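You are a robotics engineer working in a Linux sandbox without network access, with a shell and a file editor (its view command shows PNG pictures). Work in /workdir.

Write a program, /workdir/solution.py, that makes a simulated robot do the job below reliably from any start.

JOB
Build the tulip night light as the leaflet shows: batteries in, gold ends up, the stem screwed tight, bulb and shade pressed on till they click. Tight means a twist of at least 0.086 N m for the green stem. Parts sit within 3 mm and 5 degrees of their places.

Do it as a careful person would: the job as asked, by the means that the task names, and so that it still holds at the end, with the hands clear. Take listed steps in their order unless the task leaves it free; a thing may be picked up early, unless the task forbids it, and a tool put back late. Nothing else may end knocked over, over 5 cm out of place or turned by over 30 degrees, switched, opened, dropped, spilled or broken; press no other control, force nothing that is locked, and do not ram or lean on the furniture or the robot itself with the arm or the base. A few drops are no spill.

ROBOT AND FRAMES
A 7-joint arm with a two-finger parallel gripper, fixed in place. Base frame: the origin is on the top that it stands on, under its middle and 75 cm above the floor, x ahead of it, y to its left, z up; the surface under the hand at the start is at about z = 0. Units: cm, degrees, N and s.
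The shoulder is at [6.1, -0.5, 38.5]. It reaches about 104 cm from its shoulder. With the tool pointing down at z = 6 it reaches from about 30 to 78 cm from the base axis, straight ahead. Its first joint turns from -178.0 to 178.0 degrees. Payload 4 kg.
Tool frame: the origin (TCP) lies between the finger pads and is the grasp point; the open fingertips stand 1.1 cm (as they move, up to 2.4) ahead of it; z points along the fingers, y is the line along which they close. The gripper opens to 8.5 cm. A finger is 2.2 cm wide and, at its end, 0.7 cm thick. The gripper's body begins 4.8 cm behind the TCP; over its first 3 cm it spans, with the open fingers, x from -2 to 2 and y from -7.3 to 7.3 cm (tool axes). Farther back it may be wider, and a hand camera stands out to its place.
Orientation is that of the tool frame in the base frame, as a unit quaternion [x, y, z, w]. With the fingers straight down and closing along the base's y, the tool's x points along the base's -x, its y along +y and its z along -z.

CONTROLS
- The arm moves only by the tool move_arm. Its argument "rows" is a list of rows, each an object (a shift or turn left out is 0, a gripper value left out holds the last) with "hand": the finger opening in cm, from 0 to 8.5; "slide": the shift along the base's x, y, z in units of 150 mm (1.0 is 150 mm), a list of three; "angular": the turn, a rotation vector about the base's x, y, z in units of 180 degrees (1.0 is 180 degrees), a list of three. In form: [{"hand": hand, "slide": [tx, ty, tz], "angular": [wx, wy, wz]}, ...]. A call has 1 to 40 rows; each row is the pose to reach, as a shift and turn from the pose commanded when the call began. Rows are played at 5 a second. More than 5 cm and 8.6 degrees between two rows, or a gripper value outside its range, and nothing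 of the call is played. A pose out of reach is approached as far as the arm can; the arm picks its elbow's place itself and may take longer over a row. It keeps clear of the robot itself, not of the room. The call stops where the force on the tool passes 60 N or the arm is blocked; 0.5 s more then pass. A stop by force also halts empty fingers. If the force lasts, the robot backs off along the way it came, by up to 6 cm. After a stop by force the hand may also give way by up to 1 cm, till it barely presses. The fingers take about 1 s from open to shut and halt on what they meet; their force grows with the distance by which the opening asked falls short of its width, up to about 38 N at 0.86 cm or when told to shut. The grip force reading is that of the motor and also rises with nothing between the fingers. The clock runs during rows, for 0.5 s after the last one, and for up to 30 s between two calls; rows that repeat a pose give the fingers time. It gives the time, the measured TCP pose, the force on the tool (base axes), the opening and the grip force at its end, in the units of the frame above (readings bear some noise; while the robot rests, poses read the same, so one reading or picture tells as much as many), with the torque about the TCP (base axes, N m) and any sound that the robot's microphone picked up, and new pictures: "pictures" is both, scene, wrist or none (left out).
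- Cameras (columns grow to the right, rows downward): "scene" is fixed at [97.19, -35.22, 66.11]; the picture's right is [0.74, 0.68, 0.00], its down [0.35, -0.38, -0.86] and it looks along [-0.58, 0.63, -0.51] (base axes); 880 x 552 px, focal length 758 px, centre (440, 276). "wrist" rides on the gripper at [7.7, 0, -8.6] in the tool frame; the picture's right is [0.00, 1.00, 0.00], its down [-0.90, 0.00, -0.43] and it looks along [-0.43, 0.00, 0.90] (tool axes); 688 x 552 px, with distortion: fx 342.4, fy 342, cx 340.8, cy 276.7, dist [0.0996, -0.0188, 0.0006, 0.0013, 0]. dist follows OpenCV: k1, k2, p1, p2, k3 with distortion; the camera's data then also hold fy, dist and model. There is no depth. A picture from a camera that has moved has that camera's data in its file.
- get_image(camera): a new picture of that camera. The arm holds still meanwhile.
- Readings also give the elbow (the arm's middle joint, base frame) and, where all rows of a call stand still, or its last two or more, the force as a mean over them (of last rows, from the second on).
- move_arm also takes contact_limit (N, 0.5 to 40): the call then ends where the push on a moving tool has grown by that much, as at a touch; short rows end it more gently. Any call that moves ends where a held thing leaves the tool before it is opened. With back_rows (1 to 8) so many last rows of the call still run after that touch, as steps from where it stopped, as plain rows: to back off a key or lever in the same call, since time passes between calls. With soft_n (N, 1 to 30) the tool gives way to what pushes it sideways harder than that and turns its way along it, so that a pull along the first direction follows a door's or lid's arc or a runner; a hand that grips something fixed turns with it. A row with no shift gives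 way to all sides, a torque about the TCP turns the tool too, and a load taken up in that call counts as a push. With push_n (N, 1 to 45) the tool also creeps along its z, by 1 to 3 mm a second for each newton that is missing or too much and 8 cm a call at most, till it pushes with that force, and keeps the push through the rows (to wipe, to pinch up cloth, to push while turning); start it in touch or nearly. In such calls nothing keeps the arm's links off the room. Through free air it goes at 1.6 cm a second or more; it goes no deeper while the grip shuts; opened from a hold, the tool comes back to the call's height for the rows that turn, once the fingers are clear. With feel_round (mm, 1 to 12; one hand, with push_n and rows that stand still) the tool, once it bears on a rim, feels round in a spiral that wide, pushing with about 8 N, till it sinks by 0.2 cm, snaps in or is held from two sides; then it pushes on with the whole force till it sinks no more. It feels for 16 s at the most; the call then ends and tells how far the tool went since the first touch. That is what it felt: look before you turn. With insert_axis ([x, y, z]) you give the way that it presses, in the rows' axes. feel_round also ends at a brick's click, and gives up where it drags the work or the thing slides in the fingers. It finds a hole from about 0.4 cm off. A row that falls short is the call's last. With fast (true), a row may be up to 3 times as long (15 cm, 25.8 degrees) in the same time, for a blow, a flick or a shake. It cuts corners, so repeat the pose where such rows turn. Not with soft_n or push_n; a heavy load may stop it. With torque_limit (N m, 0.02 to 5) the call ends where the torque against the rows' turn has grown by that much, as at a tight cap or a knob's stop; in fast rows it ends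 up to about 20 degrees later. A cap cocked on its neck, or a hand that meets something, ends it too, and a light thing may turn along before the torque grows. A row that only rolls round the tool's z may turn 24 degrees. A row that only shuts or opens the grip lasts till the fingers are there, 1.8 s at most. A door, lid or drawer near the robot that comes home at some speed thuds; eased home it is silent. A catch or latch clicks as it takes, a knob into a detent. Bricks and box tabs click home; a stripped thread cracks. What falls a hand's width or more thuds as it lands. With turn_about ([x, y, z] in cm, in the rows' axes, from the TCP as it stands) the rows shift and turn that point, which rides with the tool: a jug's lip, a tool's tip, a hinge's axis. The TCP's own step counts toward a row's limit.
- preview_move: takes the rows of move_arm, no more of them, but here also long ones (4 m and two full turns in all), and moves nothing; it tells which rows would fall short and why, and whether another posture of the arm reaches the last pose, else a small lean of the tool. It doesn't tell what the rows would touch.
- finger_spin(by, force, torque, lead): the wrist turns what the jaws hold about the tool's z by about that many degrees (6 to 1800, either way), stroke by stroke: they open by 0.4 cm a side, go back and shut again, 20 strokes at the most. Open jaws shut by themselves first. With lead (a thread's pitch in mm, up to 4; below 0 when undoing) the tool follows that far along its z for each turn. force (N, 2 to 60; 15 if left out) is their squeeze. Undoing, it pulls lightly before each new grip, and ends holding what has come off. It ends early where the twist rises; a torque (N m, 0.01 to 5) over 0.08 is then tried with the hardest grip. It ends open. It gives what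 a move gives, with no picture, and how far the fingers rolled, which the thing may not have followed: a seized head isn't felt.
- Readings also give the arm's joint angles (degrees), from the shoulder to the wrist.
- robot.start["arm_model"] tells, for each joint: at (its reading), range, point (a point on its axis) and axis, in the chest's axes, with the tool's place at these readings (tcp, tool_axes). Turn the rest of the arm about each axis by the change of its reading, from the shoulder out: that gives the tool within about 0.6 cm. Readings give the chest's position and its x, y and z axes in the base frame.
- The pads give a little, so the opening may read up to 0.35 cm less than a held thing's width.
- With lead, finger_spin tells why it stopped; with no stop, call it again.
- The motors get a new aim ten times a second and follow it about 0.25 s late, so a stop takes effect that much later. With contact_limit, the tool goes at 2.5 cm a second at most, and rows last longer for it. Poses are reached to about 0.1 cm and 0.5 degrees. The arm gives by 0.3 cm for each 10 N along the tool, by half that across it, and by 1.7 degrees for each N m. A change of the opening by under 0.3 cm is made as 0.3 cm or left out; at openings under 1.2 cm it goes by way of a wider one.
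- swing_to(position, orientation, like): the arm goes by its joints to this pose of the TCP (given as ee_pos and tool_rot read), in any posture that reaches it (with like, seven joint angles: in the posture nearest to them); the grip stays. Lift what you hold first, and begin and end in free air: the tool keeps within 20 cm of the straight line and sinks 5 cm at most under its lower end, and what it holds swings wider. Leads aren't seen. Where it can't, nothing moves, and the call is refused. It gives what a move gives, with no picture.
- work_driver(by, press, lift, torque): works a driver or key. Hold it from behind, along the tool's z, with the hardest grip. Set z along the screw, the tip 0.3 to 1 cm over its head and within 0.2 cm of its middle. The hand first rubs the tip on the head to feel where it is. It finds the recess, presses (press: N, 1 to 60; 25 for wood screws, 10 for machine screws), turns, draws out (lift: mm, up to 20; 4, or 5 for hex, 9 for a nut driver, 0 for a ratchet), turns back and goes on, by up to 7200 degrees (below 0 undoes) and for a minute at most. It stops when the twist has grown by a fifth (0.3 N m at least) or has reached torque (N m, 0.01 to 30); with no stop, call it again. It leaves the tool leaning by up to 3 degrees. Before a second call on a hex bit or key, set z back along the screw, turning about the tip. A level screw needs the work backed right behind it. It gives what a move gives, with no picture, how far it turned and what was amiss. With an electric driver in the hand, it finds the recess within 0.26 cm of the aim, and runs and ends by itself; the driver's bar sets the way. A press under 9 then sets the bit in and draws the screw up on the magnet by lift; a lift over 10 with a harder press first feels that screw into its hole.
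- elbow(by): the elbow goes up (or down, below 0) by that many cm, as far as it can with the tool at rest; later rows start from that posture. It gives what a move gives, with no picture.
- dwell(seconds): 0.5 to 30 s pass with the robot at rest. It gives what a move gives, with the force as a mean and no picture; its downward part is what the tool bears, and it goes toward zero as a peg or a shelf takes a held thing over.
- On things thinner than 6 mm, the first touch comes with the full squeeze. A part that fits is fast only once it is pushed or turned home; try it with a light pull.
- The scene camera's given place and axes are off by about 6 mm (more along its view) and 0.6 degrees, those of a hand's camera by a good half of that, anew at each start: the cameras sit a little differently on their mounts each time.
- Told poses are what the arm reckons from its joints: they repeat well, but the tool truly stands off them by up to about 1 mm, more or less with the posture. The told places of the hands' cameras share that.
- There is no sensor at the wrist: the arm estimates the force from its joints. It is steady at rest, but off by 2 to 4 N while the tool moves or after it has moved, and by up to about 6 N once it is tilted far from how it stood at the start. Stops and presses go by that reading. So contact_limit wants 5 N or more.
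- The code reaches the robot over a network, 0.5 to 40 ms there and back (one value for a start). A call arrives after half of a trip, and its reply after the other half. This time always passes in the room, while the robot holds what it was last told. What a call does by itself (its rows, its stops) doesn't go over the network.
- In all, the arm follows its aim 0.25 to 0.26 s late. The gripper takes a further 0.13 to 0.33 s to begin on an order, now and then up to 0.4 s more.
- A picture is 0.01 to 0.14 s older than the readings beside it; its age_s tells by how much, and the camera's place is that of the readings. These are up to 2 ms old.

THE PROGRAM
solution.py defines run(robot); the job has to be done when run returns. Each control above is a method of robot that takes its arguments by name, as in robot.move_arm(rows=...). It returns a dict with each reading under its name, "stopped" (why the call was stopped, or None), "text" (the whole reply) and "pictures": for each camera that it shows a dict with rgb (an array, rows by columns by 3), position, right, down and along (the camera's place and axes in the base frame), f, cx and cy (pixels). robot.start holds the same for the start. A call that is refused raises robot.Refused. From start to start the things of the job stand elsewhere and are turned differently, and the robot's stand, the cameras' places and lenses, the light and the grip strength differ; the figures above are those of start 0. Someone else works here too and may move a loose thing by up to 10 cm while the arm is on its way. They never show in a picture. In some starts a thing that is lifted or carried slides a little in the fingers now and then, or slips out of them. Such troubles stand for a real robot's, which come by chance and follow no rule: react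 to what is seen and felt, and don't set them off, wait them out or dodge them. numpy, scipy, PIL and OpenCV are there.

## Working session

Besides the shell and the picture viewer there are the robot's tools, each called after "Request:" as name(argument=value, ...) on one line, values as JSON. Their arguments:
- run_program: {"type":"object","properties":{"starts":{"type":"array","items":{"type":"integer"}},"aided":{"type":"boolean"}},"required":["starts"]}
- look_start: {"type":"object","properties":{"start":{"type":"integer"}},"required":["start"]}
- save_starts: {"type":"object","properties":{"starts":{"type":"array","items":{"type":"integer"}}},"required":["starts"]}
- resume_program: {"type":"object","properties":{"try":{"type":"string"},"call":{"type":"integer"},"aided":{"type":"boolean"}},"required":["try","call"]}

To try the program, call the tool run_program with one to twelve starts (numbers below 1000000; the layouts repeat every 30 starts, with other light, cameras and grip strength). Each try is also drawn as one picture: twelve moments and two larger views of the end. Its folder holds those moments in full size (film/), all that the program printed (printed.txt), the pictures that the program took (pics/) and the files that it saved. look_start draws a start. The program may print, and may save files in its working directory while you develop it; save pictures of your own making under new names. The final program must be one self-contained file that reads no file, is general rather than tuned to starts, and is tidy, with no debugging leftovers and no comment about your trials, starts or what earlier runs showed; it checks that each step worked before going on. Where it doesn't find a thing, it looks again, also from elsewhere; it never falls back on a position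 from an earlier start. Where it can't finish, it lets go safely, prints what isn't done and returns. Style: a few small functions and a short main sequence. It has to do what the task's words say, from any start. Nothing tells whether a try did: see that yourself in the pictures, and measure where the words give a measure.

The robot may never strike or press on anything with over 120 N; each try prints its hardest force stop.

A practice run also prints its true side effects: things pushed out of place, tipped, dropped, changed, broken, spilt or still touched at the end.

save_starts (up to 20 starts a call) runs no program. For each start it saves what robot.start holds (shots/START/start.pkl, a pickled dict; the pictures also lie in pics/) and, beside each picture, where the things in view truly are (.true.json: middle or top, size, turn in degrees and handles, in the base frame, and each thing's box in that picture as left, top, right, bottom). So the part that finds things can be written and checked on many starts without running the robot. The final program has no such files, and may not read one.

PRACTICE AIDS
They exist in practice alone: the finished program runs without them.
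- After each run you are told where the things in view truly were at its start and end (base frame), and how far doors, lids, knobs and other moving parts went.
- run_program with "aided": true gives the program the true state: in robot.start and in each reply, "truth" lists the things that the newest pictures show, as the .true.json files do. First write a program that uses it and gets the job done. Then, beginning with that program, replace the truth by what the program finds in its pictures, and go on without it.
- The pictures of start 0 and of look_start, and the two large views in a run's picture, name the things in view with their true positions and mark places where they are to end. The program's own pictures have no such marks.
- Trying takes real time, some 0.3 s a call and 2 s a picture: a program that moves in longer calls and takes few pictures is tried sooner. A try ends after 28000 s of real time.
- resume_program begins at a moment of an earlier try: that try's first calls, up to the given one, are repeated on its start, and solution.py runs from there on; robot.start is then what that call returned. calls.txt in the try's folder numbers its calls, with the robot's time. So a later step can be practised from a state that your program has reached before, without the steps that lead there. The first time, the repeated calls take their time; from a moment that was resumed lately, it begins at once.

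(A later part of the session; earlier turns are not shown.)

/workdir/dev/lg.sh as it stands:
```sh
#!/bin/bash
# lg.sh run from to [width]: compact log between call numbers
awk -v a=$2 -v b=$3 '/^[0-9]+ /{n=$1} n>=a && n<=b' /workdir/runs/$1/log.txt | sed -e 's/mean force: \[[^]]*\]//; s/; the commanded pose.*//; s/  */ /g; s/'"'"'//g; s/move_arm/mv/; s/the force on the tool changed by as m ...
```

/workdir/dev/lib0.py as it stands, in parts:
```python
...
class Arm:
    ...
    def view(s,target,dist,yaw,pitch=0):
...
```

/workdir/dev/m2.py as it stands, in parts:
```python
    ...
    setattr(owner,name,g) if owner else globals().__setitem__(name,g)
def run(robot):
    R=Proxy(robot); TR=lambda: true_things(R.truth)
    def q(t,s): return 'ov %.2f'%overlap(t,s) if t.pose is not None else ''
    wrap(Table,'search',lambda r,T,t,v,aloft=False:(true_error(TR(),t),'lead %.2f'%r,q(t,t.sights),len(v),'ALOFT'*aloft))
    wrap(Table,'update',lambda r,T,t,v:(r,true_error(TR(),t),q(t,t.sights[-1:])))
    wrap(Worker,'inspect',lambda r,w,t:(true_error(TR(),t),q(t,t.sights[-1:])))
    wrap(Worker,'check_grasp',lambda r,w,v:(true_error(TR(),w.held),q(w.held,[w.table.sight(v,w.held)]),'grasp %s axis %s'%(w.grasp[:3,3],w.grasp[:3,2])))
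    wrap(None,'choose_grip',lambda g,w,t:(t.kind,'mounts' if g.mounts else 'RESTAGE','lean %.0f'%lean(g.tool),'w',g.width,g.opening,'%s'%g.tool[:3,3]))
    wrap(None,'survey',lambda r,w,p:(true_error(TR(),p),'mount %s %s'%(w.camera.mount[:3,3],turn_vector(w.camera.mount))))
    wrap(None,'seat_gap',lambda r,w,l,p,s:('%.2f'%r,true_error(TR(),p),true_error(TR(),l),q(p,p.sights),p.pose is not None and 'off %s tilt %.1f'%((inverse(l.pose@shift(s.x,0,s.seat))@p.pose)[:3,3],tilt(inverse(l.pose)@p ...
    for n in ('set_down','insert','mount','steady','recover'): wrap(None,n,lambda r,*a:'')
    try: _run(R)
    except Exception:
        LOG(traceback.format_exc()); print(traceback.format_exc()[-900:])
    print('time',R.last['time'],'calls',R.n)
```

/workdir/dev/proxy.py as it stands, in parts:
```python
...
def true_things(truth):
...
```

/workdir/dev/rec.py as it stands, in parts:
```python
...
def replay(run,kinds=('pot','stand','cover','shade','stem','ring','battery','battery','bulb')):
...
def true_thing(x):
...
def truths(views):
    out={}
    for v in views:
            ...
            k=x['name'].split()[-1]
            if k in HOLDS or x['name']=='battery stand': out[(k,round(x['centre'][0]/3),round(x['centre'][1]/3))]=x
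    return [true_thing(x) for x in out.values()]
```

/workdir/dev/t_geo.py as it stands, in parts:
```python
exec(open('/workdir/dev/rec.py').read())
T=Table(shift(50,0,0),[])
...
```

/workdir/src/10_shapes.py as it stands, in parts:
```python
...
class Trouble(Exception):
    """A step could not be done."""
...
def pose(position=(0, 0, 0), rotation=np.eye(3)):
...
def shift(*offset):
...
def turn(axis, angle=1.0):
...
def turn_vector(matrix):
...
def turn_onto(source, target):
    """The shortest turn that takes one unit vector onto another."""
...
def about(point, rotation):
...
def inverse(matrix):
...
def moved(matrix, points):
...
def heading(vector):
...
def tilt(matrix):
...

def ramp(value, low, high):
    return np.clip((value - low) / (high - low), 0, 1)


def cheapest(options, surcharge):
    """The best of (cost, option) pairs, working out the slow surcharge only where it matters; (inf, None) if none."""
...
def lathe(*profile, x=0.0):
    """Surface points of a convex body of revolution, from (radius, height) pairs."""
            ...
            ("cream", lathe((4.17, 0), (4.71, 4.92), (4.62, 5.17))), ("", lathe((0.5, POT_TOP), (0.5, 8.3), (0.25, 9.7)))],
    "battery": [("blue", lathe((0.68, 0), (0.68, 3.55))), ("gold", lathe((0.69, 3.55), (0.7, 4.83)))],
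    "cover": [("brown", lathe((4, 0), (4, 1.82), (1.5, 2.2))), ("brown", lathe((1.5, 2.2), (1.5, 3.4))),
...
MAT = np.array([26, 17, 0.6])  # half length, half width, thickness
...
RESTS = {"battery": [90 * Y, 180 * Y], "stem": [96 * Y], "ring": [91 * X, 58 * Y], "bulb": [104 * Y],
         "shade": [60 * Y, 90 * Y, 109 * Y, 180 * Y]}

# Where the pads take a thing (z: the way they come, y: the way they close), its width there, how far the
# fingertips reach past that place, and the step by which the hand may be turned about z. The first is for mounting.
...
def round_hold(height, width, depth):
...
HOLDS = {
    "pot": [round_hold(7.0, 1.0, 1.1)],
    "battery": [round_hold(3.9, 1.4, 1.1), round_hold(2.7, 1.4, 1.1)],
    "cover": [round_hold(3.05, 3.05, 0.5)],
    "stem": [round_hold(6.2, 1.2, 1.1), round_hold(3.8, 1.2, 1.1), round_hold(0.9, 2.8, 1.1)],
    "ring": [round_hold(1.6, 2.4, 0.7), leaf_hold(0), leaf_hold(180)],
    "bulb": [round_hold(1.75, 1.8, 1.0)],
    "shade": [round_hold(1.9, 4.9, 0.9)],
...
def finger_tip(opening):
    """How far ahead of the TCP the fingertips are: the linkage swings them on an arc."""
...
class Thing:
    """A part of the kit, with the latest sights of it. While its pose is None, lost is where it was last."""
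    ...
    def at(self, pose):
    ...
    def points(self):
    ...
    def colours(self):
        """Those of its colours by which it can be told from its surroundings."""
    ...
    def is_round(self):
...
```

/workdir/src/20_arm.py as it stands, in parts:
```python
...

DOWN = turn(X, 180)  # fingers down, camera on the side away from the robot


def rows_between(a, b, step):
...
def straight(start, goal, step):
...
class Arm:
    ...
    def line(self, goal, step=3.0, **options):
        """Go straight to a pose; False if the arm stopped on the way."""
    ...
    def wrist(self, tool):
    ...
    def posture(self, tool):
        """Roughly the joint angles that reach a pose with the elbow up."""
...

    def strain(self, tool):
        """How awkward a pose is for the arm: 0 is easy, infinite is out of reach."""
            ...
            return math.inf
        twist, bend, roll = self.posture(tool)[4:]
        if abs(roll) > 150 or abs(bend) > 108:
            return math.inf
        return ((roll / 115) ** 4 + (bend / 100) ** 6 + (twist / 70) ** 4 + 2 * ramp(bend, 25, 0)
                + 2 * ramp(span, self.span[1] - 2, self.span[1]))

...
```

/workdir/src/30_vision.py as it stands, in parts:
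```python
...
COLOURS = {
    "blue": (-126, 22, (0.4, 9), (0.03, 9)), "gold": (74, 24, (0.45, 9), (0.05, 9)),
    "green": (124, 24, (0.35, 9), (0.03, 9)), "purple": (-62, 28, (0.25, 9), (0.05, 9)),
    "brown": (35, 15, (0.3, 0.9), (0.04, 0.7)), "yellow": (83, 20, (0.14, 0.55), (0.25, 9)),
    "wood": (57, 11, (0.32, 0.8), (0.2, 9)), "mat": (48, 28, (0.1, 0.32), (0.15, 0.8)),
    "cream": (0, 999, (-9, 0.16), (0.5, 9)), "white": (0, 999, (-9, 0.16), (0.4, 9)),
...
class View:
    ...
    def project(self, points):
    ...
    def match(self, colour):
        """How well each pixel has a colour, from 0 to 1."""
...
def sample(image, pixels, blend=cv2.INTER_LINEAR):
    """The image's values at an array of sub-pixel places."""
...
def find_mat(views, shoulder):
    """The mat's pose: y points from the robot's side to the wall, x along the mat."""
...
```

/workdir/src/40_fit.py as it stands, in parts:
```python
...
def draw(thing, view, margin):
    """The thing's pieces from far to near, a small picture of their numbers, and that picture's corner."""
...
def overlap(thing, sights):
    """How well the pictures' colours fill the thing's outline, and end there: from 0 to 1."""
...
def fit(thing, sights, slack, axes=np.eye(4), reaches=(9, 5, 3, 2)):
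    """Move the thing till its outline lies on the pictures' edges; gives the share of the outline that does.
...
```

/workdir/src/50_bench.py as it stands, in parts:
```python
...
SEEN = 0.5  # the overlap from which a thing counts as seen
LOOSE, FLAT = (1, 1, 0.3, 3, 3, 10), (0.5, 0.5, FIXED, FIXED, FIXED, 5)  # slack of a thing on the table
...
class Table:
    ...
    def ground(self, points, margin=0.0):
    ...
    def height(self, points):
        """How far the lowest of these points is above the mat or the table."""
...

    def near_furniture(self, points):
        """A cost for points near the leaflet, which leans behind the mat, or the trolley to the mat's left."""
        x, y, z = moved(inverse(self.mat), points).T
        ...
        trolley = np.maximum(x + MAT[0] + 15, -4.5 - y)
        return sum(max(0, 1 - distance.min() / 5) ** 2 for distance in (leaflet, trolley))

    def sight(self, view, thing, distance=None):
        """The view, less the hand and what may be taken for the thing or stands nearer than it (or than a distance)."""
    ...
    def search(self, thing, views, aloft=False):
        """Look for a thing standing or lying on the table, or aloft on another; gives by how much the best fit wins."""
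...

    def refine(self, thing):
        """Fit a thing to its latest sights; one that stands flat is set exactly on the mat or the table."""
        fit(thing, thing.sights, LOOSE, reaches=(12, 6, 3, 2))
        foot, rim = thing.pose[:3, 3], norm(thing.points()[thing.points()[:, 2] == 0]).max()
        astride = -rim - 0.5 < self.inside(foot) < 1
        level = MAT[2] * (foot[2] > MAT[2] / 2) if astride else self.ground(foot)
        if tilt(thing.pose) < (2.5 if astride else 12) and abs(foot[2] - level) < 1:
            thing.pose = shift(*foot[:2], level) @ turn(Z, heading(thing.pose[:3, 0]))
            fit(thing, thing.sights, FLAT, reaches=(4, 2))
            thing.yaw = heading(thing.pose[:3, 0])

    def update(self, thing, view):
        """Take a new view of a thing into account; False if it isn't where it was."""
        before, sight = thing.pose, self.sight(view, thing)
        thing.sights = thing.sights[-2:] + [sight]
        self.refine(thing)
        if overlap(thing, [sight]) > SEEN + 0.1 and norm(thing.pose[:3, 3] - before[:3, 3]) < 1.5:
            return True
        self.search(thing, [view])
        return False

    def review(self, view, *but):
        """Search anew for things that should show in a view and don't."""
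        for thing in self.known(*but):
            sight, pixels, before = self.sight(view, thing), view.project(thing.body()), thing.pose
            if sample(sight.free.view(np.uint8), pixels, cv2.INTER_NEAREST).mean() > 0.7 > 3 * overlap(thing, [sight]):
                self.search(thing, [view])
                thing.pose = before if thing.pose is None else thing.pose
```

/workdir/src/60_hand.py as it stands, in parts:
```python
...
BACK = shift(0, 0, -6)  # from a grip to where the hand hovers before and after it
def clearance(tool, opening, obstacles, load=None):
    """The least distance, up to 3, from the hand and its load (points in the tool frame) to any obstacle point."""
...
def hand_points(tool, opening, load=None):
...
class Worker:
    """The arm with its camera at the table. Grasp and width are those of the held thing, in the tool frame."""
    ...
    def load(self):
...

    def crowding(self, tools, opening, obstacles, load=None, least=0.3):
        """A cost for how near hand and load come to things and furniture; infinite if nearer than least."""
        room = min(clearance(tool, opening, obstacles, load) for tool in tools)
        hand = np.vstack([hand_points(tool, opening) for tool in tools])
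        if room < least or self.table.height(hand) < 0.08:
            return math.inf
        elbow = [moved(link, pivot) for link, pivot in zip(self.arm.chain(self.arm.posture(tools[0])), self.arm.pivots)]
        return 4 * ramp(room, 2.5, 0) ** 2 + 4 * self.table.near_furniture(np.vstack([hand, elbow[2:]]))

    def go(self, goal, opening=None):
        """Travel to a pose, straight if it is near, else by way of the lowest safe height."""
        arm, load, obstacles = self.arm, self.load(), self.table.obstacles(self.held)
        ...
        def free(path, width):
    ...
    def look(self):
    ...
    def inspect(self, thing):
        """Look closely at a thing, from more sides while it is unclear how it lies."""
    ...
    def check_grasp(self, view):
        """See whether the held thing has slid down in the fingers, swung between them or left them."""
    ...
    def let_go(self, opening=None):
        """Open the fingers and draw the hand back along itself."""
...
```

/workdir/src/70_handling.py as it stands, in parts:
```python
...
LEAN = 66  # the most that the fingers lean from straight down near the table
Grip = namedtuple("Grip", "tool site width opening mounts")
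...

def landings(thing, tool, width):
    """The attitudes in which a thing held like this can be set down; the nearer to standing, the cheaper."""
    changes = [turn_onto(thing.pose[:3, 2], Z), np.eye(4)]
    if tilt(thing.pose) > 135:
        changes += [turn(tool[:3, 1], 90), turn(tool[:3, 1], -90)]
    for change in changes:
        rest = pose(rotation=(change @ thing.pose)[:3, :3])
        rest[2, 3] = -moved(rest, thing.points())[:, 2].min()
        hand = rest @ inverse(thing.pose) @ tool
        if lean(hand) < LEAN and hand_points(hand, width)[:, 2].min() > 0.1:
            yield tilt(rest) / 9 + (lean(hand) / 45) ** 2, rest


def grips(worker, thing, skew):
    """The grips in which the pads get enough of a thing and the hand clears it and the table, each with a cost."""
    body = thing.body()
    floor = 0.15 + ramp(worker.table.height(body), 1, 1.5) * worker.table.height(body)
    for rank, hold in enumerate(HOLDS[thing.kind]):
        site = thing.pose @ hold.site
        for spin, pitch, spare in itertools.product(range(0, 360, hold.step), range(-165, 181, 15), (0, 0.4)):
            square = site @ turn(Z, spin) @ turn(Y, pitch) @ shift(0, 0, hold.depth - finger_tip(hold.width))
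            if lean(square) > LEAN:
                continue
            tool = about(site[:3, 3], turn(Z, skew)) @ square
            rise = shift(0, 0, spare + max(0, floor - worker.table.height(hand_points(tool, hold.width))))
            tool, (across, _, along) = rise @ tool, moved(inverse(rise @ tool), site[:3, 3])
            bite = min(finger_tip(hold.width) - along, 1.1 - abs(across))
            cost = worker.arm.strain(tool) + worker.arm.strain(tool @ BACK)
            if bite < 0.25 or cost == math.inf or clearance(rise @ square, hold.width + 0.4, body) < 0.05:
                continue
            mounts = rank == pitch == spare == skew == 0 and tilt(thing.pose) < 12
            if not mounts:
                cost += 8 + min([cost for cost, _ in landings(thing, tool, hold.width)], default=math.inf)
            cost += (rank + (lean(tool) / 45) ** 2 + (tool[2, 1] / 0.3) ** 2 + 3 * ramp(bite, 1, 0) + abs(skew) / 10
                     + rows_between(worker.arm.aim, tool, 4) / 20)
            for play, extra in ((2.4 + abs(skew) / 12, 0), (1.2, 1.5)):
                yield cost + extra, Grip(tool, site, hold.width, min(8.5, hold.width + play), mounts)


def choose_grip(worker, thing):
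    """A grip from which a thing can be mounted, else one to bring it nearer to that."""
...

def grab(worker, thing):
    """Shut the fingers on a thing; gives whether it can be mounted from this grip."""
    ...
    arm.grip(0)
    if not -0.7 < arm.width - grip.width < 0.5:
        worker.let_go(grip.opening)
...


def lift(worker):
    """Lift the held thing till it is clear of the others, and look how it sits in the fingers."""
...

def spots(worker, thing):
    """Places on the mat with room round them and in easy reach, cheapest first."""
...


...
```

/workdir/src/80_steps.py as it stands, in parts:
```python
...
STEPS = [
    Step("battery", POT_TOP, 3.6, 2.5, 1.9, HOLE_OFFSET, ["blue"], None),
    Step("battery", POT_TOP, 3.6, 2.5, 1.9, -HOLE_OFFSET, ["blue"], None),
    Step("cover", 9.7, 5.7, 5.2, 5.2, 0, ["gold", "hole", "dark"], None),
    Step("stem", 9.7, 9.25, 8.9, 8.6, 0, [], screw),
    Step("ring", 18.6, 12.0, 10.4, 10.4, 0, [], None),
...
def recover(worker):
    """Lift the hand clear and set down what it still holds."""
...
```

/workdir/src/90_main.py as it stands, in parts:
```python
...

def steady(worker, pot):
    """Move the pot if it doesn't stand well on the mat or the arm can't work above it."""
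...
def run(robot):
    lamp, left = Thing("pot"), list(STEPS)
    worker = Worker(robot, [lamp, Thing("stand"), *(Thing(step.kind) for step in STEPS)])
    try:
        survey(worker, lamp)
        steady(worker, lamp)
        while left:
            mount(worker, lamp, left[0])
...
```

View /tmp/a.png

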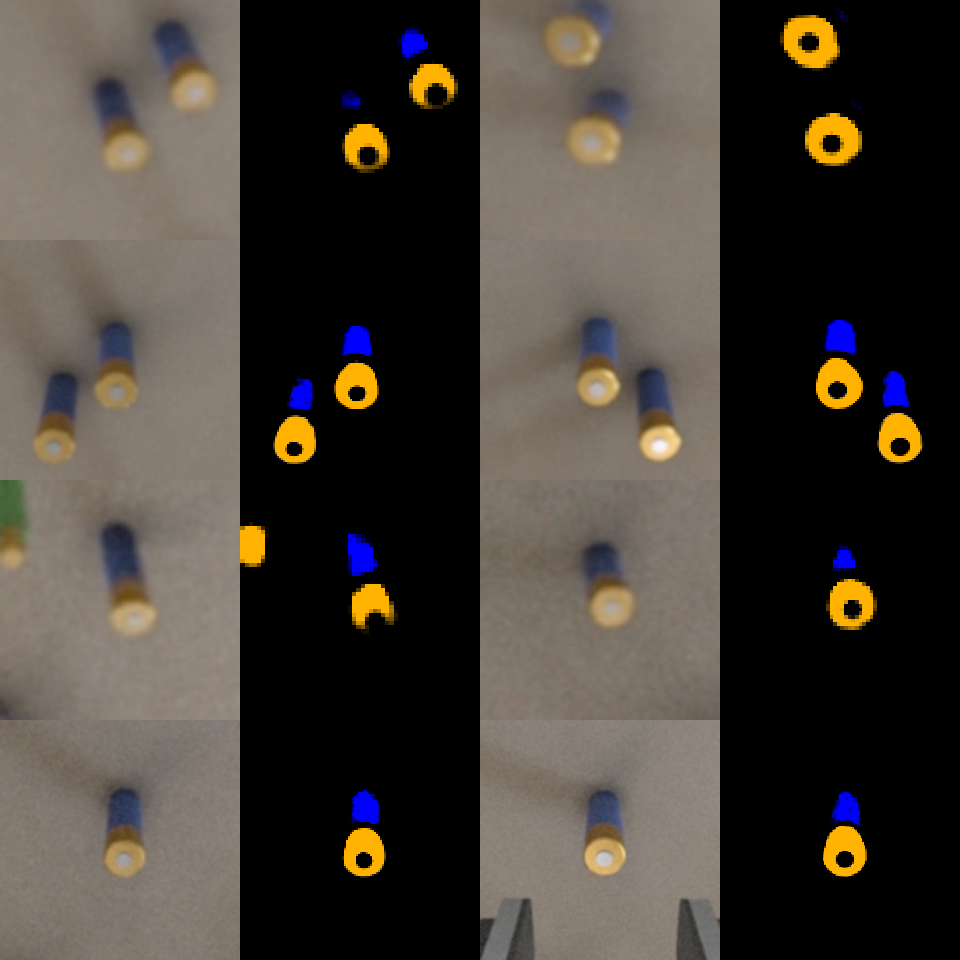

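```bash
cd /workdir && cat > dev/t_col.py <<'EOF'
exec(open('/workdir/dev/rec.py').read())
runs=sorted(os.path.basename(p) for p in glob.glob('/workdir/runs/015_*'))
stats={}
for run in runs:
    w,things,V=replay(run); V=V[:9]; T=w.table; T.mat,_=find_mat(V[:2],w.arm.shoulder)
    for i,v in enumerate(V):
        tr=[true_thing(x) for x in true_things(v.truth) if (x['name'].split()[-1] in HOLDS or x['name']=='battery stand')]
        T.things=tr
        sm=cv2.GaussianBlur(v.rgb,(0,0),.7); r,g,b=cv2.split(np.log(sm)); S,H=cv2.cartToPolar(r-g,g-b,angleInDegrees=True); L=sm.mean(2)
        for t in tr:
            if tilt(t.pose)>1: continue
            s=T.sight(v,t); fit(t,[s],(.4,.4,.001,.001,.001,3))
            pieces,num,(x,y)=draw(t,v,3); win=np.s_[y:y+num.shape[0],x:x+num.shape[1]]
            plain=(cv2.morphologyEx(num,cv2.MORPH_GRADIENT,np.ones((3,3)))==0)&s.free[win]
            for c in t.colours():
                if c=='hole': continue
                m=np.array([False]+[p[0]==c for p in pieces])[num]&plain
                if m.sum()>15:
                    h0=COLOURS[c][0]
                    stats.setdefault((t.kind,c,'far' if i<2 else 'near'),[]).append([v.match(c)[win][m].mean(),*np.percentile((H[win][m]-h0+180)%360-180,[15,85]),*np.percentile(S[win][m],[15,50,85]),*np.percentile(L[win][m],[15,85])])
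for k in sorted(stats):
    a=np.array(stats[k]); print(k,len(a),'match min/10%/med',np.percentile(a[:,0],[0,10,50]),'dhue',np.percentile(a[:,1],5).round(),np.percentile(a[:,2],95).round(),'sat',np.percentile(a[:,3],[5,50]),np.percentile(a[:,5],95).round(2),'L',np.percentile(a[:,6],5).round(2),np.percentile(a[:,7],95).round(2))
EOF
python3 dev/t_col.py
```

```text
('battery', 'blue', 'far') 31 match min/10%/med [0.02 0.12 0.54] dhue 2.0 46.0 sat [0.24 0.38] 0.96 L 0.11 0.43
('battery', 'blue', 'near') 102 match min/10%/med [0.   0.51 0.83] dhue -2.0 46.0 sat [0.25 0.47] 0.97 L 0.11 0.43
('battery', 'gold', 'far') 35 match min/10%/med [0.54 0.67 0.81] dhue -17.0 -4.0 sat [0.29 0.42] 1.13 L 0.24 0.84
('battery', 'gold', 'near') 97 match min/10%/med [0.59 0.77 0.83] dhue -22.0 -0.0 sat [0.29 0.45] 1.55 L 0.19 1.2
('bulb', 'yellow', 'far') 23 match min/10%/med [0.71 0.92 1.  ] dhue -10.0 11.0 sat [0.15 0.22] 0.42 L 0.45 1.15
('bulb', 'yellow', 'near') 37 match min/10%/med [0.84 0.91 0.99] dhue -10.0 7.0 sat [0.16 0.22] 0.44 L 0.38 1.11
('cover', 'brown', 'far') 21 match min/10%/med [0.77 0.92 0.99] dhue -7.0 9.0 sat [0.3  0.39] 0.58 L 0.15 0.37
('cover', 'brown', 'near') 58 match min/10%/med [0.14 0.79 0.97] dhue -8.0 13.0 sat [0.28 0.39] 0.65 L 0.1 0.38
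('ring', 'green', 'far') 22 match min/10%/med [0.83 0.98 1.  ] dhue -14.0 1.0 sat [0.52 0.66] 1.02 L 0.3 0.76
('ring', 'green', 'near') 42 match min/10%/med [0.62 0.96 0.99] dhue -18.0 1.0 sat [0.52 0.66] 1.12 L 0.16 0.81
('shade', 'purple', 'far') 17 match min/10%/med [0.98 0.99 1.  ] dhue -4.0 13.0 sat [0.44 0.46] 0.68 L 0.3 1.0
('shade', 'purple', 'near') 31 match min/10%/med [0.89 0.98 1.  ] dhue -2.0 13.0 sat [0.43 0.47] 0.72 L 0.25 0.98
('stand', 'wood', 'far') 17 match min/10%/med [0.71 0.72 0.9 ] dhue -4.0 5.0 sat [0.3  0.36] 0.53 L 0.3 0.69
('stand', 'wood', 'near') 69 match min/10%/med [0.08 0.58 0.89] dhue -6.0 9.0 sat [0.26 0.4 ] 0.7 L 0.17 0.74
('stem', 'gold', 'far') 15 match min/10%/med [0.87 0.93 0.99] dhue -8.0 10.0 sat [0.5  0.71] 1.21 L 0.25 0.86
('stem', 'gold', 'near') 28 match min/10%/med [0.   0.82 0.98] dhue -21.0 17.0 sat [0.2 0.8] 1.42 L 0.2 0.9
('stem', 'green', 'far') 20 match min/10%/med [0.94 0.98 1.  ] dhue -7.0 10.0 sat [0.56 0.65] 1.07 L 0.15 0.51
('stem', 'green', 'near') 53 match min/10%/med [0.   0.91 1.  ] dhue -9.0 11.0 sat [0.53 0.69] 1.13 L 0.12 0.52
```

```bash
cd /workdir && python3 - <<'EOF'
def sub(path, old, new):
    s=open(path).read(); assert s.count(old)==1, (path, old, s.count(old)); open(path,'w').write(s.replace(old,new))
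sub('src/30_vision.py','"blue": (-126, 22, (0.4, 9), (0.03, 9)), "gold": (74, 24, (0.45, 9), (0.05, 9))','"blue": (-106, 28, (0.25, 9), (0.03, 9)), "gold": (70, 26, (0.42, 9), (0.05, 9))')
sub('src/30_vision.py','"purple": (-62, 28, (0.25, 9), (0.05, 9))','"purple": (-55, 20, (0.25, 9), (0.05, 9))')
p='src/10_shapes.py'
sub(p,'''    "battery": [("blue", lathe((0.68, 0), (0.68, 3.55))), ("gold", lathe((0.69, 3.55), (0.7, 4.83)))],''',
'''    "battery": [("blue", lathe((0.68, 0), (0.68, 3.55))), ("gold", lathe((0.69, 3.55), (0.7, 4.83))),
                ("", lathe((0.3, 4.83), (0.3, 5)))],''')
sub(p,'''def ramp(''','''def tipping(matrix, angle):
    """The shortest turn that leaves a pose with this tilt."""
    righting = turn_vector(turn_onto(matrix[:3, 2], Z))
    return turn(righting, 1 - angle / max(norm(righting), 1e-6))


def ramp(''')
sub(p,'''         "shade": [60 * Y, 90 * Y, 109 * Y, 180 * Y]}
''','''         "shade": [60 * Y, 90 * Y, 109 * Y, 180 * Y]}
RIGHTING = {"ring": 10, "bulb": 25, "shade": 12}  # let go with this tilt, a part still comes to stand
''')
sub(p,'''    "bulb": [round_hold(1.75, 1.8, 1.0)],''','''    "bulb": [round_hold(1.75, 1.8, 1.0), round_hold(2.1, 1.8, 0.8)],''')

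p='src/20_arm.py'
sub(p,'''        if abs(roll) > 150 or abs(bend) > 108:
            return math.inf
''','''        aside = abs(math.sin(math.radians(twist)) * bend)  # near a straight wrist, this makes the elbow swing out
        if abs(roll) > 150 or abs(bend) > 108 or bend < 15 and aside > 6:
            return math.inf
''')
sub(p,'''    def strain(''','''    def links(self, tool):
        """Points along the middle of the upper arm and the forearm."""
        bearing, lean = self.posture(tool)[:2]
        elbow = self.upper * (turn(Z, bearing) @ turn(Y, lean))[:3, 2]
        return self.shoulder + np.r_[np.linspace(elbow / 3, elbow, 6), np.linspace(elbow, self.wrist(tool), 8)]

    def strain(''')
sub(p,'''DOWN = turn(X, 180)  # fingers down, camera on the side away from the robot
''','''DOWN = turn(X, 180)  # fingers down, camera on the side away from the robot
LINK_RADIUS = 6.5
''')

p='src/50_bench.py'
sub(p,'''    def near_furniture(self, points):
''','''    def near_furniture(self, points, radius=0.0):
''')
sub(p,'1 - distance.min() / 5)','1 - (distance.min() - radius) / 5)')
s=open(p).read()
a=s.index('    def refine('); b=s.index('    def update(')
s=s[:a]+'''    def refine(self, thing):
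        """Fit a thing to its latest sights; one that rests flat on the mat or the table is set there exactly."""
        support = fit(thing, thing.sights, LOOSE, reaches=(12, 6, 3, 2))
        loose, foot, inside = thing.pose, thing.pose[:3, 3], self.inside(thing.body())
        astride = inside.max() > -0.5 and (inside.min() < 0.5 if tilt(loose) > 12 else self.inside(foot) < 1)
        level = MAT[2] * (foot[2] > MAT[2] / 2) if astride else self.ground(foot)
        if tilt(loose) < (2.5 if astride else 12) and abs(foot[2] - level) < 1:
            thing.pose = shift(*foot[:2], level) @ turn(Z, heading(loose[:3, 0]))
            fit(thing, thing.sights, FLAT, reaches=(4, 2))
            thing.yaw = heading(thing.pose[:3, 0])
        elif not astride and self.height(thing.body()) < 1:
            fits, middle = [(0.8 * support * overlap(thing, thing.sights), loose)], thing.middle()
            for rest in (norm(rest) for rest in RESTS.get(thing.kind, []) if abs(norm(rest) - tilt(loose)) < 25):
                thing.pose = about(middle, tipping(loose, rest)) @ loose
                thing.pose = shift(0, 0, -self.height(thing.body())) @ thing.pose
                fits.append((fit(thing, thing.sights, FLAT) * overlap(thing, thing.sights), thing.pose))
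            thing.pose = max(fits, key=lambda pair: pair[0])[1]

'''+s[b:]
a=s.index('    def review(')
s=s[:a]+'''    def review(self, view, *but):
        """Search a view for the things that are missing, and for those that should show in it and don't."""
        for thing in (thing for thing in self.things if thing not in but):
            before, missing = thing.pose, thing.pose is None
            if not missing:
                sight = self.sight(view, thing)
                showing = sample(sight.free.view(np.uint8), view.project(thing.body()), cv2.INTER_NEAREST).mean()
                missing = showing > 0.7 and overlap(thing, [sight]) < SEEN / 2
            if missing:
                self.search(thing, [view])
                thing.pose = before if thing.pose is None else thing.pose
'''
open(p,'w').write(s)

p='src/60_hand.py'
s=open(p).read()
a=s.index('    def crowding('); b=s.index('    def go(')
s=s[:a]+'''    def crowding(self, tools, opening, obstacles, load=None, least=0.3):
        """A cost for how near arm, hand and load come to things and furniture; infinite if nearer than least."""
        room = min(clearance(tool, opening, obstacles, load) for tool in tools)
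        hand, links = np.vstack([hand_points(tool, opening) for tool in tools]), self.arm.links(tools[0])
        room = min(room, norm(links[:, None] - obstacles).min() - LINK_RADIUS)
        if room < least or self.table.height(hand) < 0.08:
            return math.inf
        furniture = self.table.near_furniture(hand) + self.table.near_furniture(links, LINK_RADIUS)
        return 4 * ramp(room, 2.5, 0) ** 2 + 4 * furniture

'''+s[b:]
open(p,'w').write(s)

p='src/70_handling.py'
s=open(p).read()
a=s.index('def landings('); b=s.index('def grab(')
s=s[:a]+'''def landings(thing, tool, width):
    """The attitudes in which a thing held like this can be set down; the nearer to standing, the cheaper."""
    now = tilt(thing.pose)
    goals = [0, min(now, RIGHTING.get(thing.kind, 0))] + [norm(rest) for rest in RESTS.get(thing.kind, [])]
    changes = [np.eye(4)]
    if now > 160:
        changes += [turn(tool[:3, 1], way * (now - goal)) for goal in goals for way in (-1, 1)]
    elif now < 12 or abs(tool[:3, 1] @ thing.pose[:3, 2]) < 0.2:
        changes += [tipping(thing.pose, goal) for goal in goals[:None if thing.is_round() else 2] if goal < now]
    for change in changes:
        rest = pose(rotation=(change @ thing.pose)[:3, :3])
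        rest[2, 3] = -moved(rest, thing.points())[:, 2].min()
        hand = rest @ inverse(thing.pose) @ tool
        fall, stands = max(0, 0.15 - hand_points(hand, width)[:, 2].min()), tilt(rest) < goals[1] + 1
        if lean(hand) < LEAN and fall < (0.1 if stands and thing.kind not in RIGHTING else 0.8):
            cost = tilt(rest) / 9 if stands else 10 + tilt(rest) / 30
            yield cost + 3 * fall + (lean(hand) / 45) ** 2, shift(0, 0, fall) @ rest


def grips(table, thing, skew=0):
    """The grips in which the pads get enough of a thing and the hand clears it and its support, each with a cost."""
    body = thing.body()
    floor = 0.15 + ramp(table.height(body), 1, 1.5) * table.height(body)
    for rank, hold in enumerate(HOLDS[thing.kind]):
        site = thing.pose @ hold.site
        for spin, pitch, spare in itertools.product(range(0, 360, hold.step), range(-170, 181, 10), (0, 0.4)):
            square = site @ turn(Z, spin) @ turn(Y, pitch) @ shift(0, 0, hold.depth - finger_tip(hold.width))
            if lean(square) > LEAN or abs(square[2, 1]) > 0.6:
                continue
            tool = about(site[:3, 3], turn(Z, skew)) @ square
            rise = shift(0, 0, spare + max(0, floor - table.height(hand_points(tool, hold.width))))
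            tool, (across, _, along) = rise @ tool, moved(inverse(rise @ tool), site[:3, 3])
            bite = min(finger_tip(hold.width) - along, 1.1 - abs(across))
            if bite < 0.2 or clearance(rise @ square, hold.width + 0.4, body) < 0.05:
                continue
            mounts = rank == pitch == spare == skew == 0 and tilt(thing.pose) < 12
            cost = rank + (lean(tool) / 45) ** 2 + (tool[2, 1] / 0.3) ** 2 + 3 * ramp(bite, 1, 0) + abs(skew) / 10
            if not mounts:
                cost += 8 + min([cost for cost, _ in landings(thing, tool, hold.width)], default=math.inf)
            for play, extra in ((2.4 + abs(skew) / 12, 0), (1.2, 1.5)):
                yield cost + extra, Grip(tool, site, hold.width, min(8.5, hold.width + play), mounts)


def choose_grip(worker, thing):
    """A grip from which a thing can be mounted, else one to bring it nearer to that."""
    arm, body, obstacles = worker.arm, thing.body(), worker.table.obstacles(thing)

    def surcharge(grip):
        way = [grip.tool, *straight(grip.tool, grip.tool @ BACK, 1.5)]
        if min(clearance(tool, grip.opening, body) for tool in way) < 0.2:
            return math.inf
        return worker.crowding(way, grip.opening, obstacles)

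    for skews in ([0], [-20, 20, -40, 40], [-60, 60, 90]):
        options = [(cost + effort(arm, grip.tool) + rows_between(arm.aim, grip.tool, 4) / 20, grip)
                   for skew in skews for cost, grip in grips(worker.table, thing, skew)]
        grip = cheapest(options, surcharge)[1]
        if grip:
            return grip
    raise Trouble(f"the {thing.kind} can't be gripped where it is")


'''+s[b:]
s=s.replace('''def landings(''','''def effort(arm, tool):
    return arm.strain(tool) + arm.strain(tool @ BACK)


def landings(''')
s=s.replace('if not -0.7 < arm.width - grip.width < 0.5:','if not -0.7 < arm.width - grip.width < (0.5 if grip.mounts else 1.3):')
a=s.index('def spots(')
s=s[:a]+'''def awkwardness(worker, kind, foot):
    """How awkward it is for the arm to work from straight above on a thing that stands here."""
    radial = shift(*foot[:2], 0) @ turn(Z, heading(foot - worker.arm.shoulder))
    places = ((-3, 6), (3, 16), (0, 32)) if kind == "pot" else ((0, 4), (0, 11))
    return max(worker.arm.strain(radial @ shift(out, 0, height) @ DOWN) for out, height in places)


def spots(worker, thing):
    """Places on the mat with room round them and in easy reach, each with a cost."""
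    table, radius, options, chosen = worker.table, norm(thing.points()[:, :2]).max(), [], []
    others = cKDTree(table.obstacles(thing)[:, :2])
    for x, y in itertools.product(np.arange(-24, 24.1, 1.5), np.arange(-15, 12.1, 1.5)):
        spot = moved(table.mat, [x, y, MAT[2]])
        reach, way = norm((spot - worker.arm.shoulder)[:2]), norm((spot - thing.middle())[:2])
        if table.inside(spot) > max(radius + 1, 4) and awkwardness(worker, thing.kind, spot) < 1.5:
            options.append((((reach - 48) / 14) ** 2 + 12 * ramp(others.query(spot[:2])[0] - radius, 8, 0) ** 2
                            + way / (2 if thing.kind == "pot" else 30), spot))
    for cost, spot in sorted(options, key=lambda pair: pair[0]):
        if all(norm(spot - other) > 2.5 for _, other in chosen):
            chosen.append((cost, spot))
    return chosen[:16]


def choose_landing(worker):
    """The tool's pose for setting the held thing down on the mat so that it is easy to go on with."""
    arm, table, thing = worker.arm, worker.table, worker.held
    obstacles, opening, places = table.obstacles(thing), min(8.5, worker.width + 1.6), spots(worker, thing)
    middle = shift(moved(table.mat, MAT[2] * Z))

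    def surcharge(motion):
        tool = motion @ landed @ inverse(worker.grasp)
        onward = [(cost + effort(arm, motion @ grip.tool), (motion @ grip.tool, grip.opening)) for cost, grip in later]
        return (worker.crowding([tool, tool @ BACK, shift(0, 0, 3) @ tool], opening, obstacles, worker.load())
                + cheapest(onward, lambda grip: worker.crowding([grip[0], grip[0] @ BACK], grip[1], obstacles))[0])

    for _, rest in sorted(landings(thing, thing.pose @ inverse(worker.grasp), worker.width), key=lambda pair: pair[0]):
        landed = middle @ shift(*-moved(rest, thing.points()).mean(0)[:2], 0) @ rest
        resting = landed if tilt(rest) > 30 else middle @ tipping(rest, 0) @ pose(rotation=rest[:3, :3])
        later = sorted(grips(table, Thing(thing.kind).at(resting)), key=lambda pair: pair[0])
        later = [(cost - later[0][0], grip) for cost, grip in later[:30] if cost < later[0][0] + 4]
        options = []
        for (cost, spot), yaw in itertools.product(places, range(-180, 180, 20)):
            motion = shift(spot) @ turn(Z, yaw) @ inverse(middle)
            cost += effort(arm, motion @ landed @ inverse(worker.grasp)) + abs(yaw) / (4 if thing.kind == "pot" else 200)
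            options.append((cost, motion))
        motion = cheapest(options, surcharge)[1]
        if motion is not None:
            return motion @ landed @ inverse(worker.grasp)
    raise Trouble(f"there is no room to set the {thing.kind} down")


def lower(worker):
    """Lower the held thing till it rests, and let it go."""
    arm = worker.arm
    low = worker.table.height(hand_points(arm.aim, worker.width, worker.load()))
    if arm.line(shift(0, 0, 0.6 - low) @ arm.aim, 1, contact_limit=8):
        arm.line(shift(0, 0, -0.6) @ arm.aim, 0.15, contact_limit=6)
    worker.let_go()


def set_down(worker):
    worker.go(shift(0, 0, 3) @ choose_landing(worker))
    worker.check_grasp(worker.look())
    lower(worker)
'''
open(p,'w').write(s)

p='src/90_main.py'
s=open(p).read()
a=s.index('def steady('); b=s.index('def run(')
s=s[:a]+'''def is_handy(worker, thing):
    """Whether a thing stands upright and in easy reach, and the pot also well on the mat."""
    foot = thing.pose[:3, 3]
    return (tilt(thing.pose) < 12 and awkwardness(worker, thing.kind, foot) < 3
            and (thing.kind != "pot" or worker.table.inside(foot) > 3.5))


def lay_out(worker, thing):
    """Stand a thing up, fetch it nearer or move it onto the mat, as far as that is needed."""
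    for _ in range(6):
        try:
            if thing.pose is None or not is_handy(worker, thing):
                worker.inspect(thing)
            if is_handy(worker, thing):
                return
            if not worker.held:
                grab(worker, thing)
                lift(worker)
            set_down(worker)
            worker.inspect(thing)
        except Trouble as trouble:
            print(trouble)
            recover(worker)


'''+s[b:]
s=s.replace('''        steady(worker, lamp)
''','''        for thing in (lamp, *parts):
            lay_out(worker, thing)
''').replace('''    lamp, left = Thing("pot"), list(STEPS)
    worker = Worker(robot, [lamp, Thing("stand"), *(Thing(step.kind) for step in STEPS)])''','''    lamp, parts, left = Thing("pot"), [Thing(step.kind) for step in STEPS], list(STEPS)
    worker = Worker(robot, [lamp, Thing("stand"), *parts])''')
open(p,'w').write(s)
sub('dev/m2.py',"'steady'","'lay_out','choose_landing'")
EOF
cat dev/t_lay.py | head -50; python3 dev/t_col.py | grep "battery\|shade\|stem., .gold"; dev/lg.sh 015_start17 170 215 | grep ">>\|!!" | cut -c1-170
```

```text
exec(open('/workdir/dev/rec.py').read())
for s in range(30):
    tr={}
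    for c in ('scene','wrist'):
        for x in true_things(json.load(open(f'shots/{s}/pics/000_{c}.true.json'))): tr[(x['name'],round(x['centre'][0]))]=x
    m=[x for x in tr.values() if x['name'].endswith('mat')]
    if not m: print(s,'nomat'); continue
    m=m[0]; M=shift(*m['centre'][:2],0)@turn(Z,m['yaw'])
    if moved(inverse(M),[6,0,0])[1]>0: M=M@turn(Z,180)
    o=[]
    for x in tr.values():
        k=x['name'].split()[-1]
        if k in HOLDS or x['name']=='battery stand':
            p=moved(inverse(M),x['centre']); o.append('%s(%.0f,%.0f z%.1f r%.0f%s)'%(k[:3],p[0],p[1],x['foot_top_z'][0],norm(np.array(x['centre'][:2])),' T%.0f'%x['tilt'] if x['tilt'] else ''))
    print(s,' '.join(sorted(o)))
('battery', 'blue', 'far') 31 match min/10%/med [0.73 0.82 0.97] dhue -18.0 26.0 sat [0.24 0.38] 0.96 L 0.11 0.43
('battery', 'blue', 'near') 102 match min/10%/med [0.   0.88 0.97] dhue -22.0 29.0 sat [0.25 0.46] 0.97 L 0.11 0.43
('battery', 'gold', 'far') 35 match min/10%/med [0.87 0.91 0.97] dhue -14.0 1.0 sat [0.51 0.57] 1.27 L 0.23 0.65
('battery', 'gold', 'near') 97 match min/10%/med [0.86 0.92 0.97] dhue -11.0 4.0 sat [0.53 0.68] 1.58 L 0.18 1.06
('shade', 'purple', 'far') 17 match min/10%/med [0.98 0.99 1.  ] dhue -11.0 6.0 sat [0.44 0.46] 0.68 L 0.3 1.0
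('shade', 'purple', 'near') 31 match min/10%/med [0.89 0.98 1.  ] dhue -9.0 6.0 sat [0.43 0.47] 0.72 L 0.25 0.98
('stem', 'gold', 'far') 15 match min/10%/med [0.89 0.96 1.  ] dhue -4.0 15.0 sat [0.5  0.71] 1.21 L 0.25 0.86
('stem', 'gold', 'near') 28 match min/10%/med [0.   0.83 0.98] dhue -17.0 21.0 sat [0.2 0.8] 1.42 L 0.2 0.9
 >> update (True, bulb [ 55.15 -28.96 2.1 ] tilt 0.0 ERR [-0.15 0.04 -0. ] true tilt 0, ov 0.98) 
 >> check_grasp (bulb [ 55.15 -28.95 6.07] tilt 7.3 ERR [-0.25 0.05 -0.13] true tilt 0, ov 0.87, grasp [ 0.27 -0. 3.24] axis [-0.13 0. -0.99]) 
 >> check_grasp (bulb [ 60.17 -19.16 26.69] tilt 0.1 ERR [-0.23 -0.06 -0.11] true tilt 7, ov 0.59, grasp [ 0.27 -0. 3.25] axis [-0.13 0. -0.99]) 
 >> update (True, pot [ 62.73 -16.14 5.45] tilt 0.0 ERR [-0.07 0.06 -0.05] true tilt 0 dyaw -1, ov 0.83) 
 >> check_grasp (bulb [ 62.61 -16.14 22.22] tilt 0.2 ERR [-0.19 -0.04 -0.08] true tilt 7, ov 0.60, grasp [ 0.27 -0. 3.24] axis [-0.13 0. -0.99]) 
 >> update (True, pot [ 62.73 -16.13 5.45] tilt 0.0 ERR [-0.07 0.07 -0.05] true tilt 0 dyaw -1, ov 0.89) 
 !! insert TROUBLE the bulb sits askew in the fingers
 >> check_grasp (bulb [ 62.66 -16.14 25.21] tilt 0.1 ERR [-0.14 -0.04 -0.09] true tilt 7, ov 0.64, grasp [ 0.27 -0. 3.25] axis [-0.13 0. -0.99]) 
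 >> check_grasp (bulb [55.07 -3.54 5.09] tilt 0.2 ERR [-0.13 -0.14 -0.11] true tilt 7, ov 0.70, grasp [ 0.27 -0. 3.25] axis [-0.13 0. -0.99]) 
 >> set_down 
 >> recover 
 >> search (bulb [54.99 -3.67 2.01] tilt 0.8 ERR [-0.11 -0.07 -0.09] true tilt 0, lead 0.60, ov 0.83, 1, ) 
 >> inspect (bulb [55.01 -3.64 2.1 ] tilt 0.0 ERR [-0.09 -0.04 -0. ] true tilt 0, ov 0.84) 
 >> choose_grip (bulb, mounts, lean 0, w, 1.8, 4.2, [55.01 -3.64 3.77]) 
 >> update (True, bulb [55.04 -3.61 2.1 ] tilt 0.0 ERR [-0.06 -0.01 -0. ] true tilt 0, ov 0.93) 
 >> check_grasp (bulb [54.93 -3.58 6.08] tilt 0.1 ERR [-0.17 -0.08 -0.02] true tilt 0, ov 0.57, grasp [0.01 0.01 3.17] axis [ 0. -0. -1.]) 
 >> check_grasp (bulb [ 59.03 -14.45 26.01] tilt 0.1 ERR [-0.17 0.05 -0.29] true tilt 0, ov 0.73, grasp [0.01 0.01 3.41] axis [ 0. -0. -1.]) 
 >> update (True, pot [ 62.73 -16.13 5.45] tilt 0.0 ERR [-0.07 0.07 -0.05] true tilt 0 dyaw -1, ov 0.86) 
 >> check_grasp (bulb [ 62.62 -16.1 22.3 ] tilt 0.1 ERR [-0.18 0.1 -0.2 ] true tilt 0, ov 0.83, grasp [0.01 0.01 3.33] axis [ 0. -0. -1.]) 
 >> update (True, pot [ 62.74 -16.13 5.45] tilt 0.0 ERR [-0.06 0.07 -0.05] true tilt 0 dyaw -1, ov 0.94) 
 >> insert 
```

```bash
cd /workdir && cat > dev/stat.py <<'EOF'
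import re,sys,glob,numpy as np
pat=sys.argv[1]
num=r'(-?\d+\.?\d*)'
vec=r'\[ *%s +%s +%s *\]'%(num,num,num)
G={};S={};U={}
for f in sorted(glob.glob(f'/workdir/runs/{pat}/log.txt')):
    run=f.split('/')[-2]; mounts=True; last=None; n=0
    for l in open(f):
        m=re.match(r'(\d+) ',l)
        if m: n=int(m.group(1))
        if 'choose_grip' in l: mounts='mounts' in l; last=None
        m=re.search(r"check_grasp \('(\w+) .*? tilt %s ERR %s true tilt %s.*ov %s.*grasp %s"%(num,vec,num,num,vec),l)
        if m and mounts:
            k=m.group(1); v=[float(x) for x in m.groups()[1:]]
            G.setdefault(k,[]).append(v[1:4]+[v[4],v[5]])
            if last is not None and abs(v[8]-last)>.2 or v[4]>2 or v[0]>2.5: print('slide/tilt',run,n,k,'dz %.2f'%(v[8]-(last or v[8])),'err',v[1:4],'tilt est/true',v[0],v[4])
            last=v[8]
        m=re.search(r"seat_gap \('(\S+)', '(\w+) ",l)
        if m: S.setdefault(m.group(2),[]).append(m.group(1))
        if 'feel_round' in l or 'left the tool' in l and l[0].isdigit() or 'leant' in l: print(run,re.sub(r'mean force: \[.*?\]|q \[.*?\]','',l.strip())[:230])
        if 'update (False' in l: print(run,n,l.strip()[:110])
for k,a in G.items():
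    a=np.array(a); print(k,len(a),'rms',np.sqrt((a[:,:3]**2).mean(0)).round(2),'max',np.abs(a[:,:3]).max(0),'ov min/med',np.percentile(a[:,4],[0,50]))
for k,a in S.items(): print('gap',k,*a)
EOF
python3 dev/stat.py '015*'
```

```text
slide/tilt 015_start0 138 ring dz -0.47 err [0.02, 0.08, 0.09] tilt est/true 0.3 0.0
015_start13 67 move_arm {'rows': 2} t132 [54.21  0.19 26.99] F [-0.1, 0.1, 2.2] w0.00  the forearm leant on something, up to 8 N | stopped in row 2: the held thing left the tool; the commanded pose is now the measured one
slide/tilt 015_start13 180 battery dz 0.26 err [-0.07, 0.14, -0.28] tilt est/true 0.3 0.0
slide/tilt 015_start13 259 ring dz -0.48 err [-0.09, 0.01, 0.27] tilt est/true 0.5 1.0
slide/tilt 015_start13 283 bulb dz 0.24 err [-0.2, 0.11, -0.31] tilt est/true 0.5 1.0
slide/tilt 015_start17 175 bulb dz 0.00 err [-0.25, 0.05, -0.13] tilt est/true 7.3 0.0
slide/tilt 015_start17 178 bulb dz 0.01 err [-0.23, -0.06, -0.11] tilt est/true 0.1 7.0
slide/tilt 015_start17 180 bulb dz -0.01 err [-0.19, -0.04, -0.08] tilt est/true 0.2 7.0
slide/tilt 015_start17 182 bulb dz 0.01 err [-0.14, -0.04, -0.09] tilt est/true 0.1 7.0
slide/tilt 015_start17 185 bulb dz 0.00 err [-0.13, -0.14, -0.11] tilt est/true 0.2 7.0
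slide/tilt 015_start17 203 bulb dz 0.24 err [-0.17, 0.05, -0.29] tilt est/true 0.1 0.0
slide/tilt 015_start19 22 pot dz 0.00 err [-0.1, -0.15, -0.02] tilt est/true 6.0 6.0
015_start19 123 move_arm {'rows': 4, 'push_n': 9, 'feel_round': 4} t218 [ 61.84 -34.46  17.15] F [-1.2, 1.8, 0.7] w1.20   | the tool went since the first touch: [-0.03, 0.07, -0.54] | stopped in row 4: it sank and bears again, or is held from
slide/tilt 015_start2 74 cover dz 0.28 err [0.04, -0.07, 0.06] tilt est/true 0.2 1.0
slide/tilt 015_start24 22 pot dz 0.00 err [0.05, 0.09, -0.02] tilt est/true 7.0 7.0
slide/tilt 015_start24 177 bulb dz -0.12 err [-0.03, 0.09, 0.01] tilt est/true 3.8 0.0
slide/tilt 015_start24 179 bulb dz 0.00 err [-0.05, 0.09, 0.0] tilt est/true 0.2 3.0
slide/tilt 015_start29 117 cover dz 0.00 err [-0.1, 0.04, 0.05] tilt est/true 5.6 5.0
015_start8 221 move_arm {'rows': 6, 'contact_limit': 8} t512 [ 85.97 -46.78   4.98] F [-0.3, 0.3, -0.3] w8.52  the forearm leant on something, up to 24 N
015_start8 222 move_arm {'rows': 3} t514 [ 85.41 -46.77   5.94] F [0.9, 0.9, -0.6] w8.52  the forearm leant on something, up to 22 N
015_start8 259 move_arm {'rows': 6, 'contact_limit': 8} t586 [ 85.4  -47.25   4.52] F [-2.8, 0.3, -1.0] w8.52  the forearm leant on something, up to 19 N
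015_start8 260 move_arm {'rows': 3} t587 [ 84.89 -47.38   6.08] F [1.4, -0.2, 0.7] w8.52  the forearm leant on something, up to 19 N
battery 90 rms [0.15 0.09 0.12] max [0.27 0.2  0.28] ov min/med [0.55 0.81]
cover 30 rms [0.11 0.09 0.09] max [0.19 0.18 0.23] ov min/med [0.8  0.93]
stem 24 rms [0.11 0.1  0.08] max [0.25 0.2  0.16] ov min/med [0.87  0.935]
ring 24 rms [0.09 0.08 0.14] max [0.18 0.17 0.27] ov min/med [0.88 0.97]
bulb 29 rms [0.14 0.09 0.16] max [0.25 0.2  0.4 ] ov min/med [0.46 0.79]
shade 18 rms [0.08 0.11 0.08] max [0.16 0.18 0.12] ov min/med [0.85  0.935]
pot 6 rms [0.06 0.1  0.05] max [0.1  0.15 0.08] ov min/med [0.78 0.79]
gap battery 0.13 0.13 0.07 0.06 0.06 0.14 0.07 0.06 0.04 0.06 0.14 0.06 0.14 0.06 0.03 0.05 0.14 0.04 0.05 0.12
gap cover 0.17 0.12 0.15 0.04 0.09 0.19 0.12 0.10 0.16 0.14
gap stem 0.20 0.15 0.06 0.11 0.21 0.25 0.24 0.22
gap ring 0.03 0.27 0.05 0.08 0.05 0.08 0.29 0.07
gap bulb 0.07 0.26 0.04 0.07 0.05 0.06 0.08 0.29
gap shade 0.19 0.06 0.12 0.26 0.17 0.08
```

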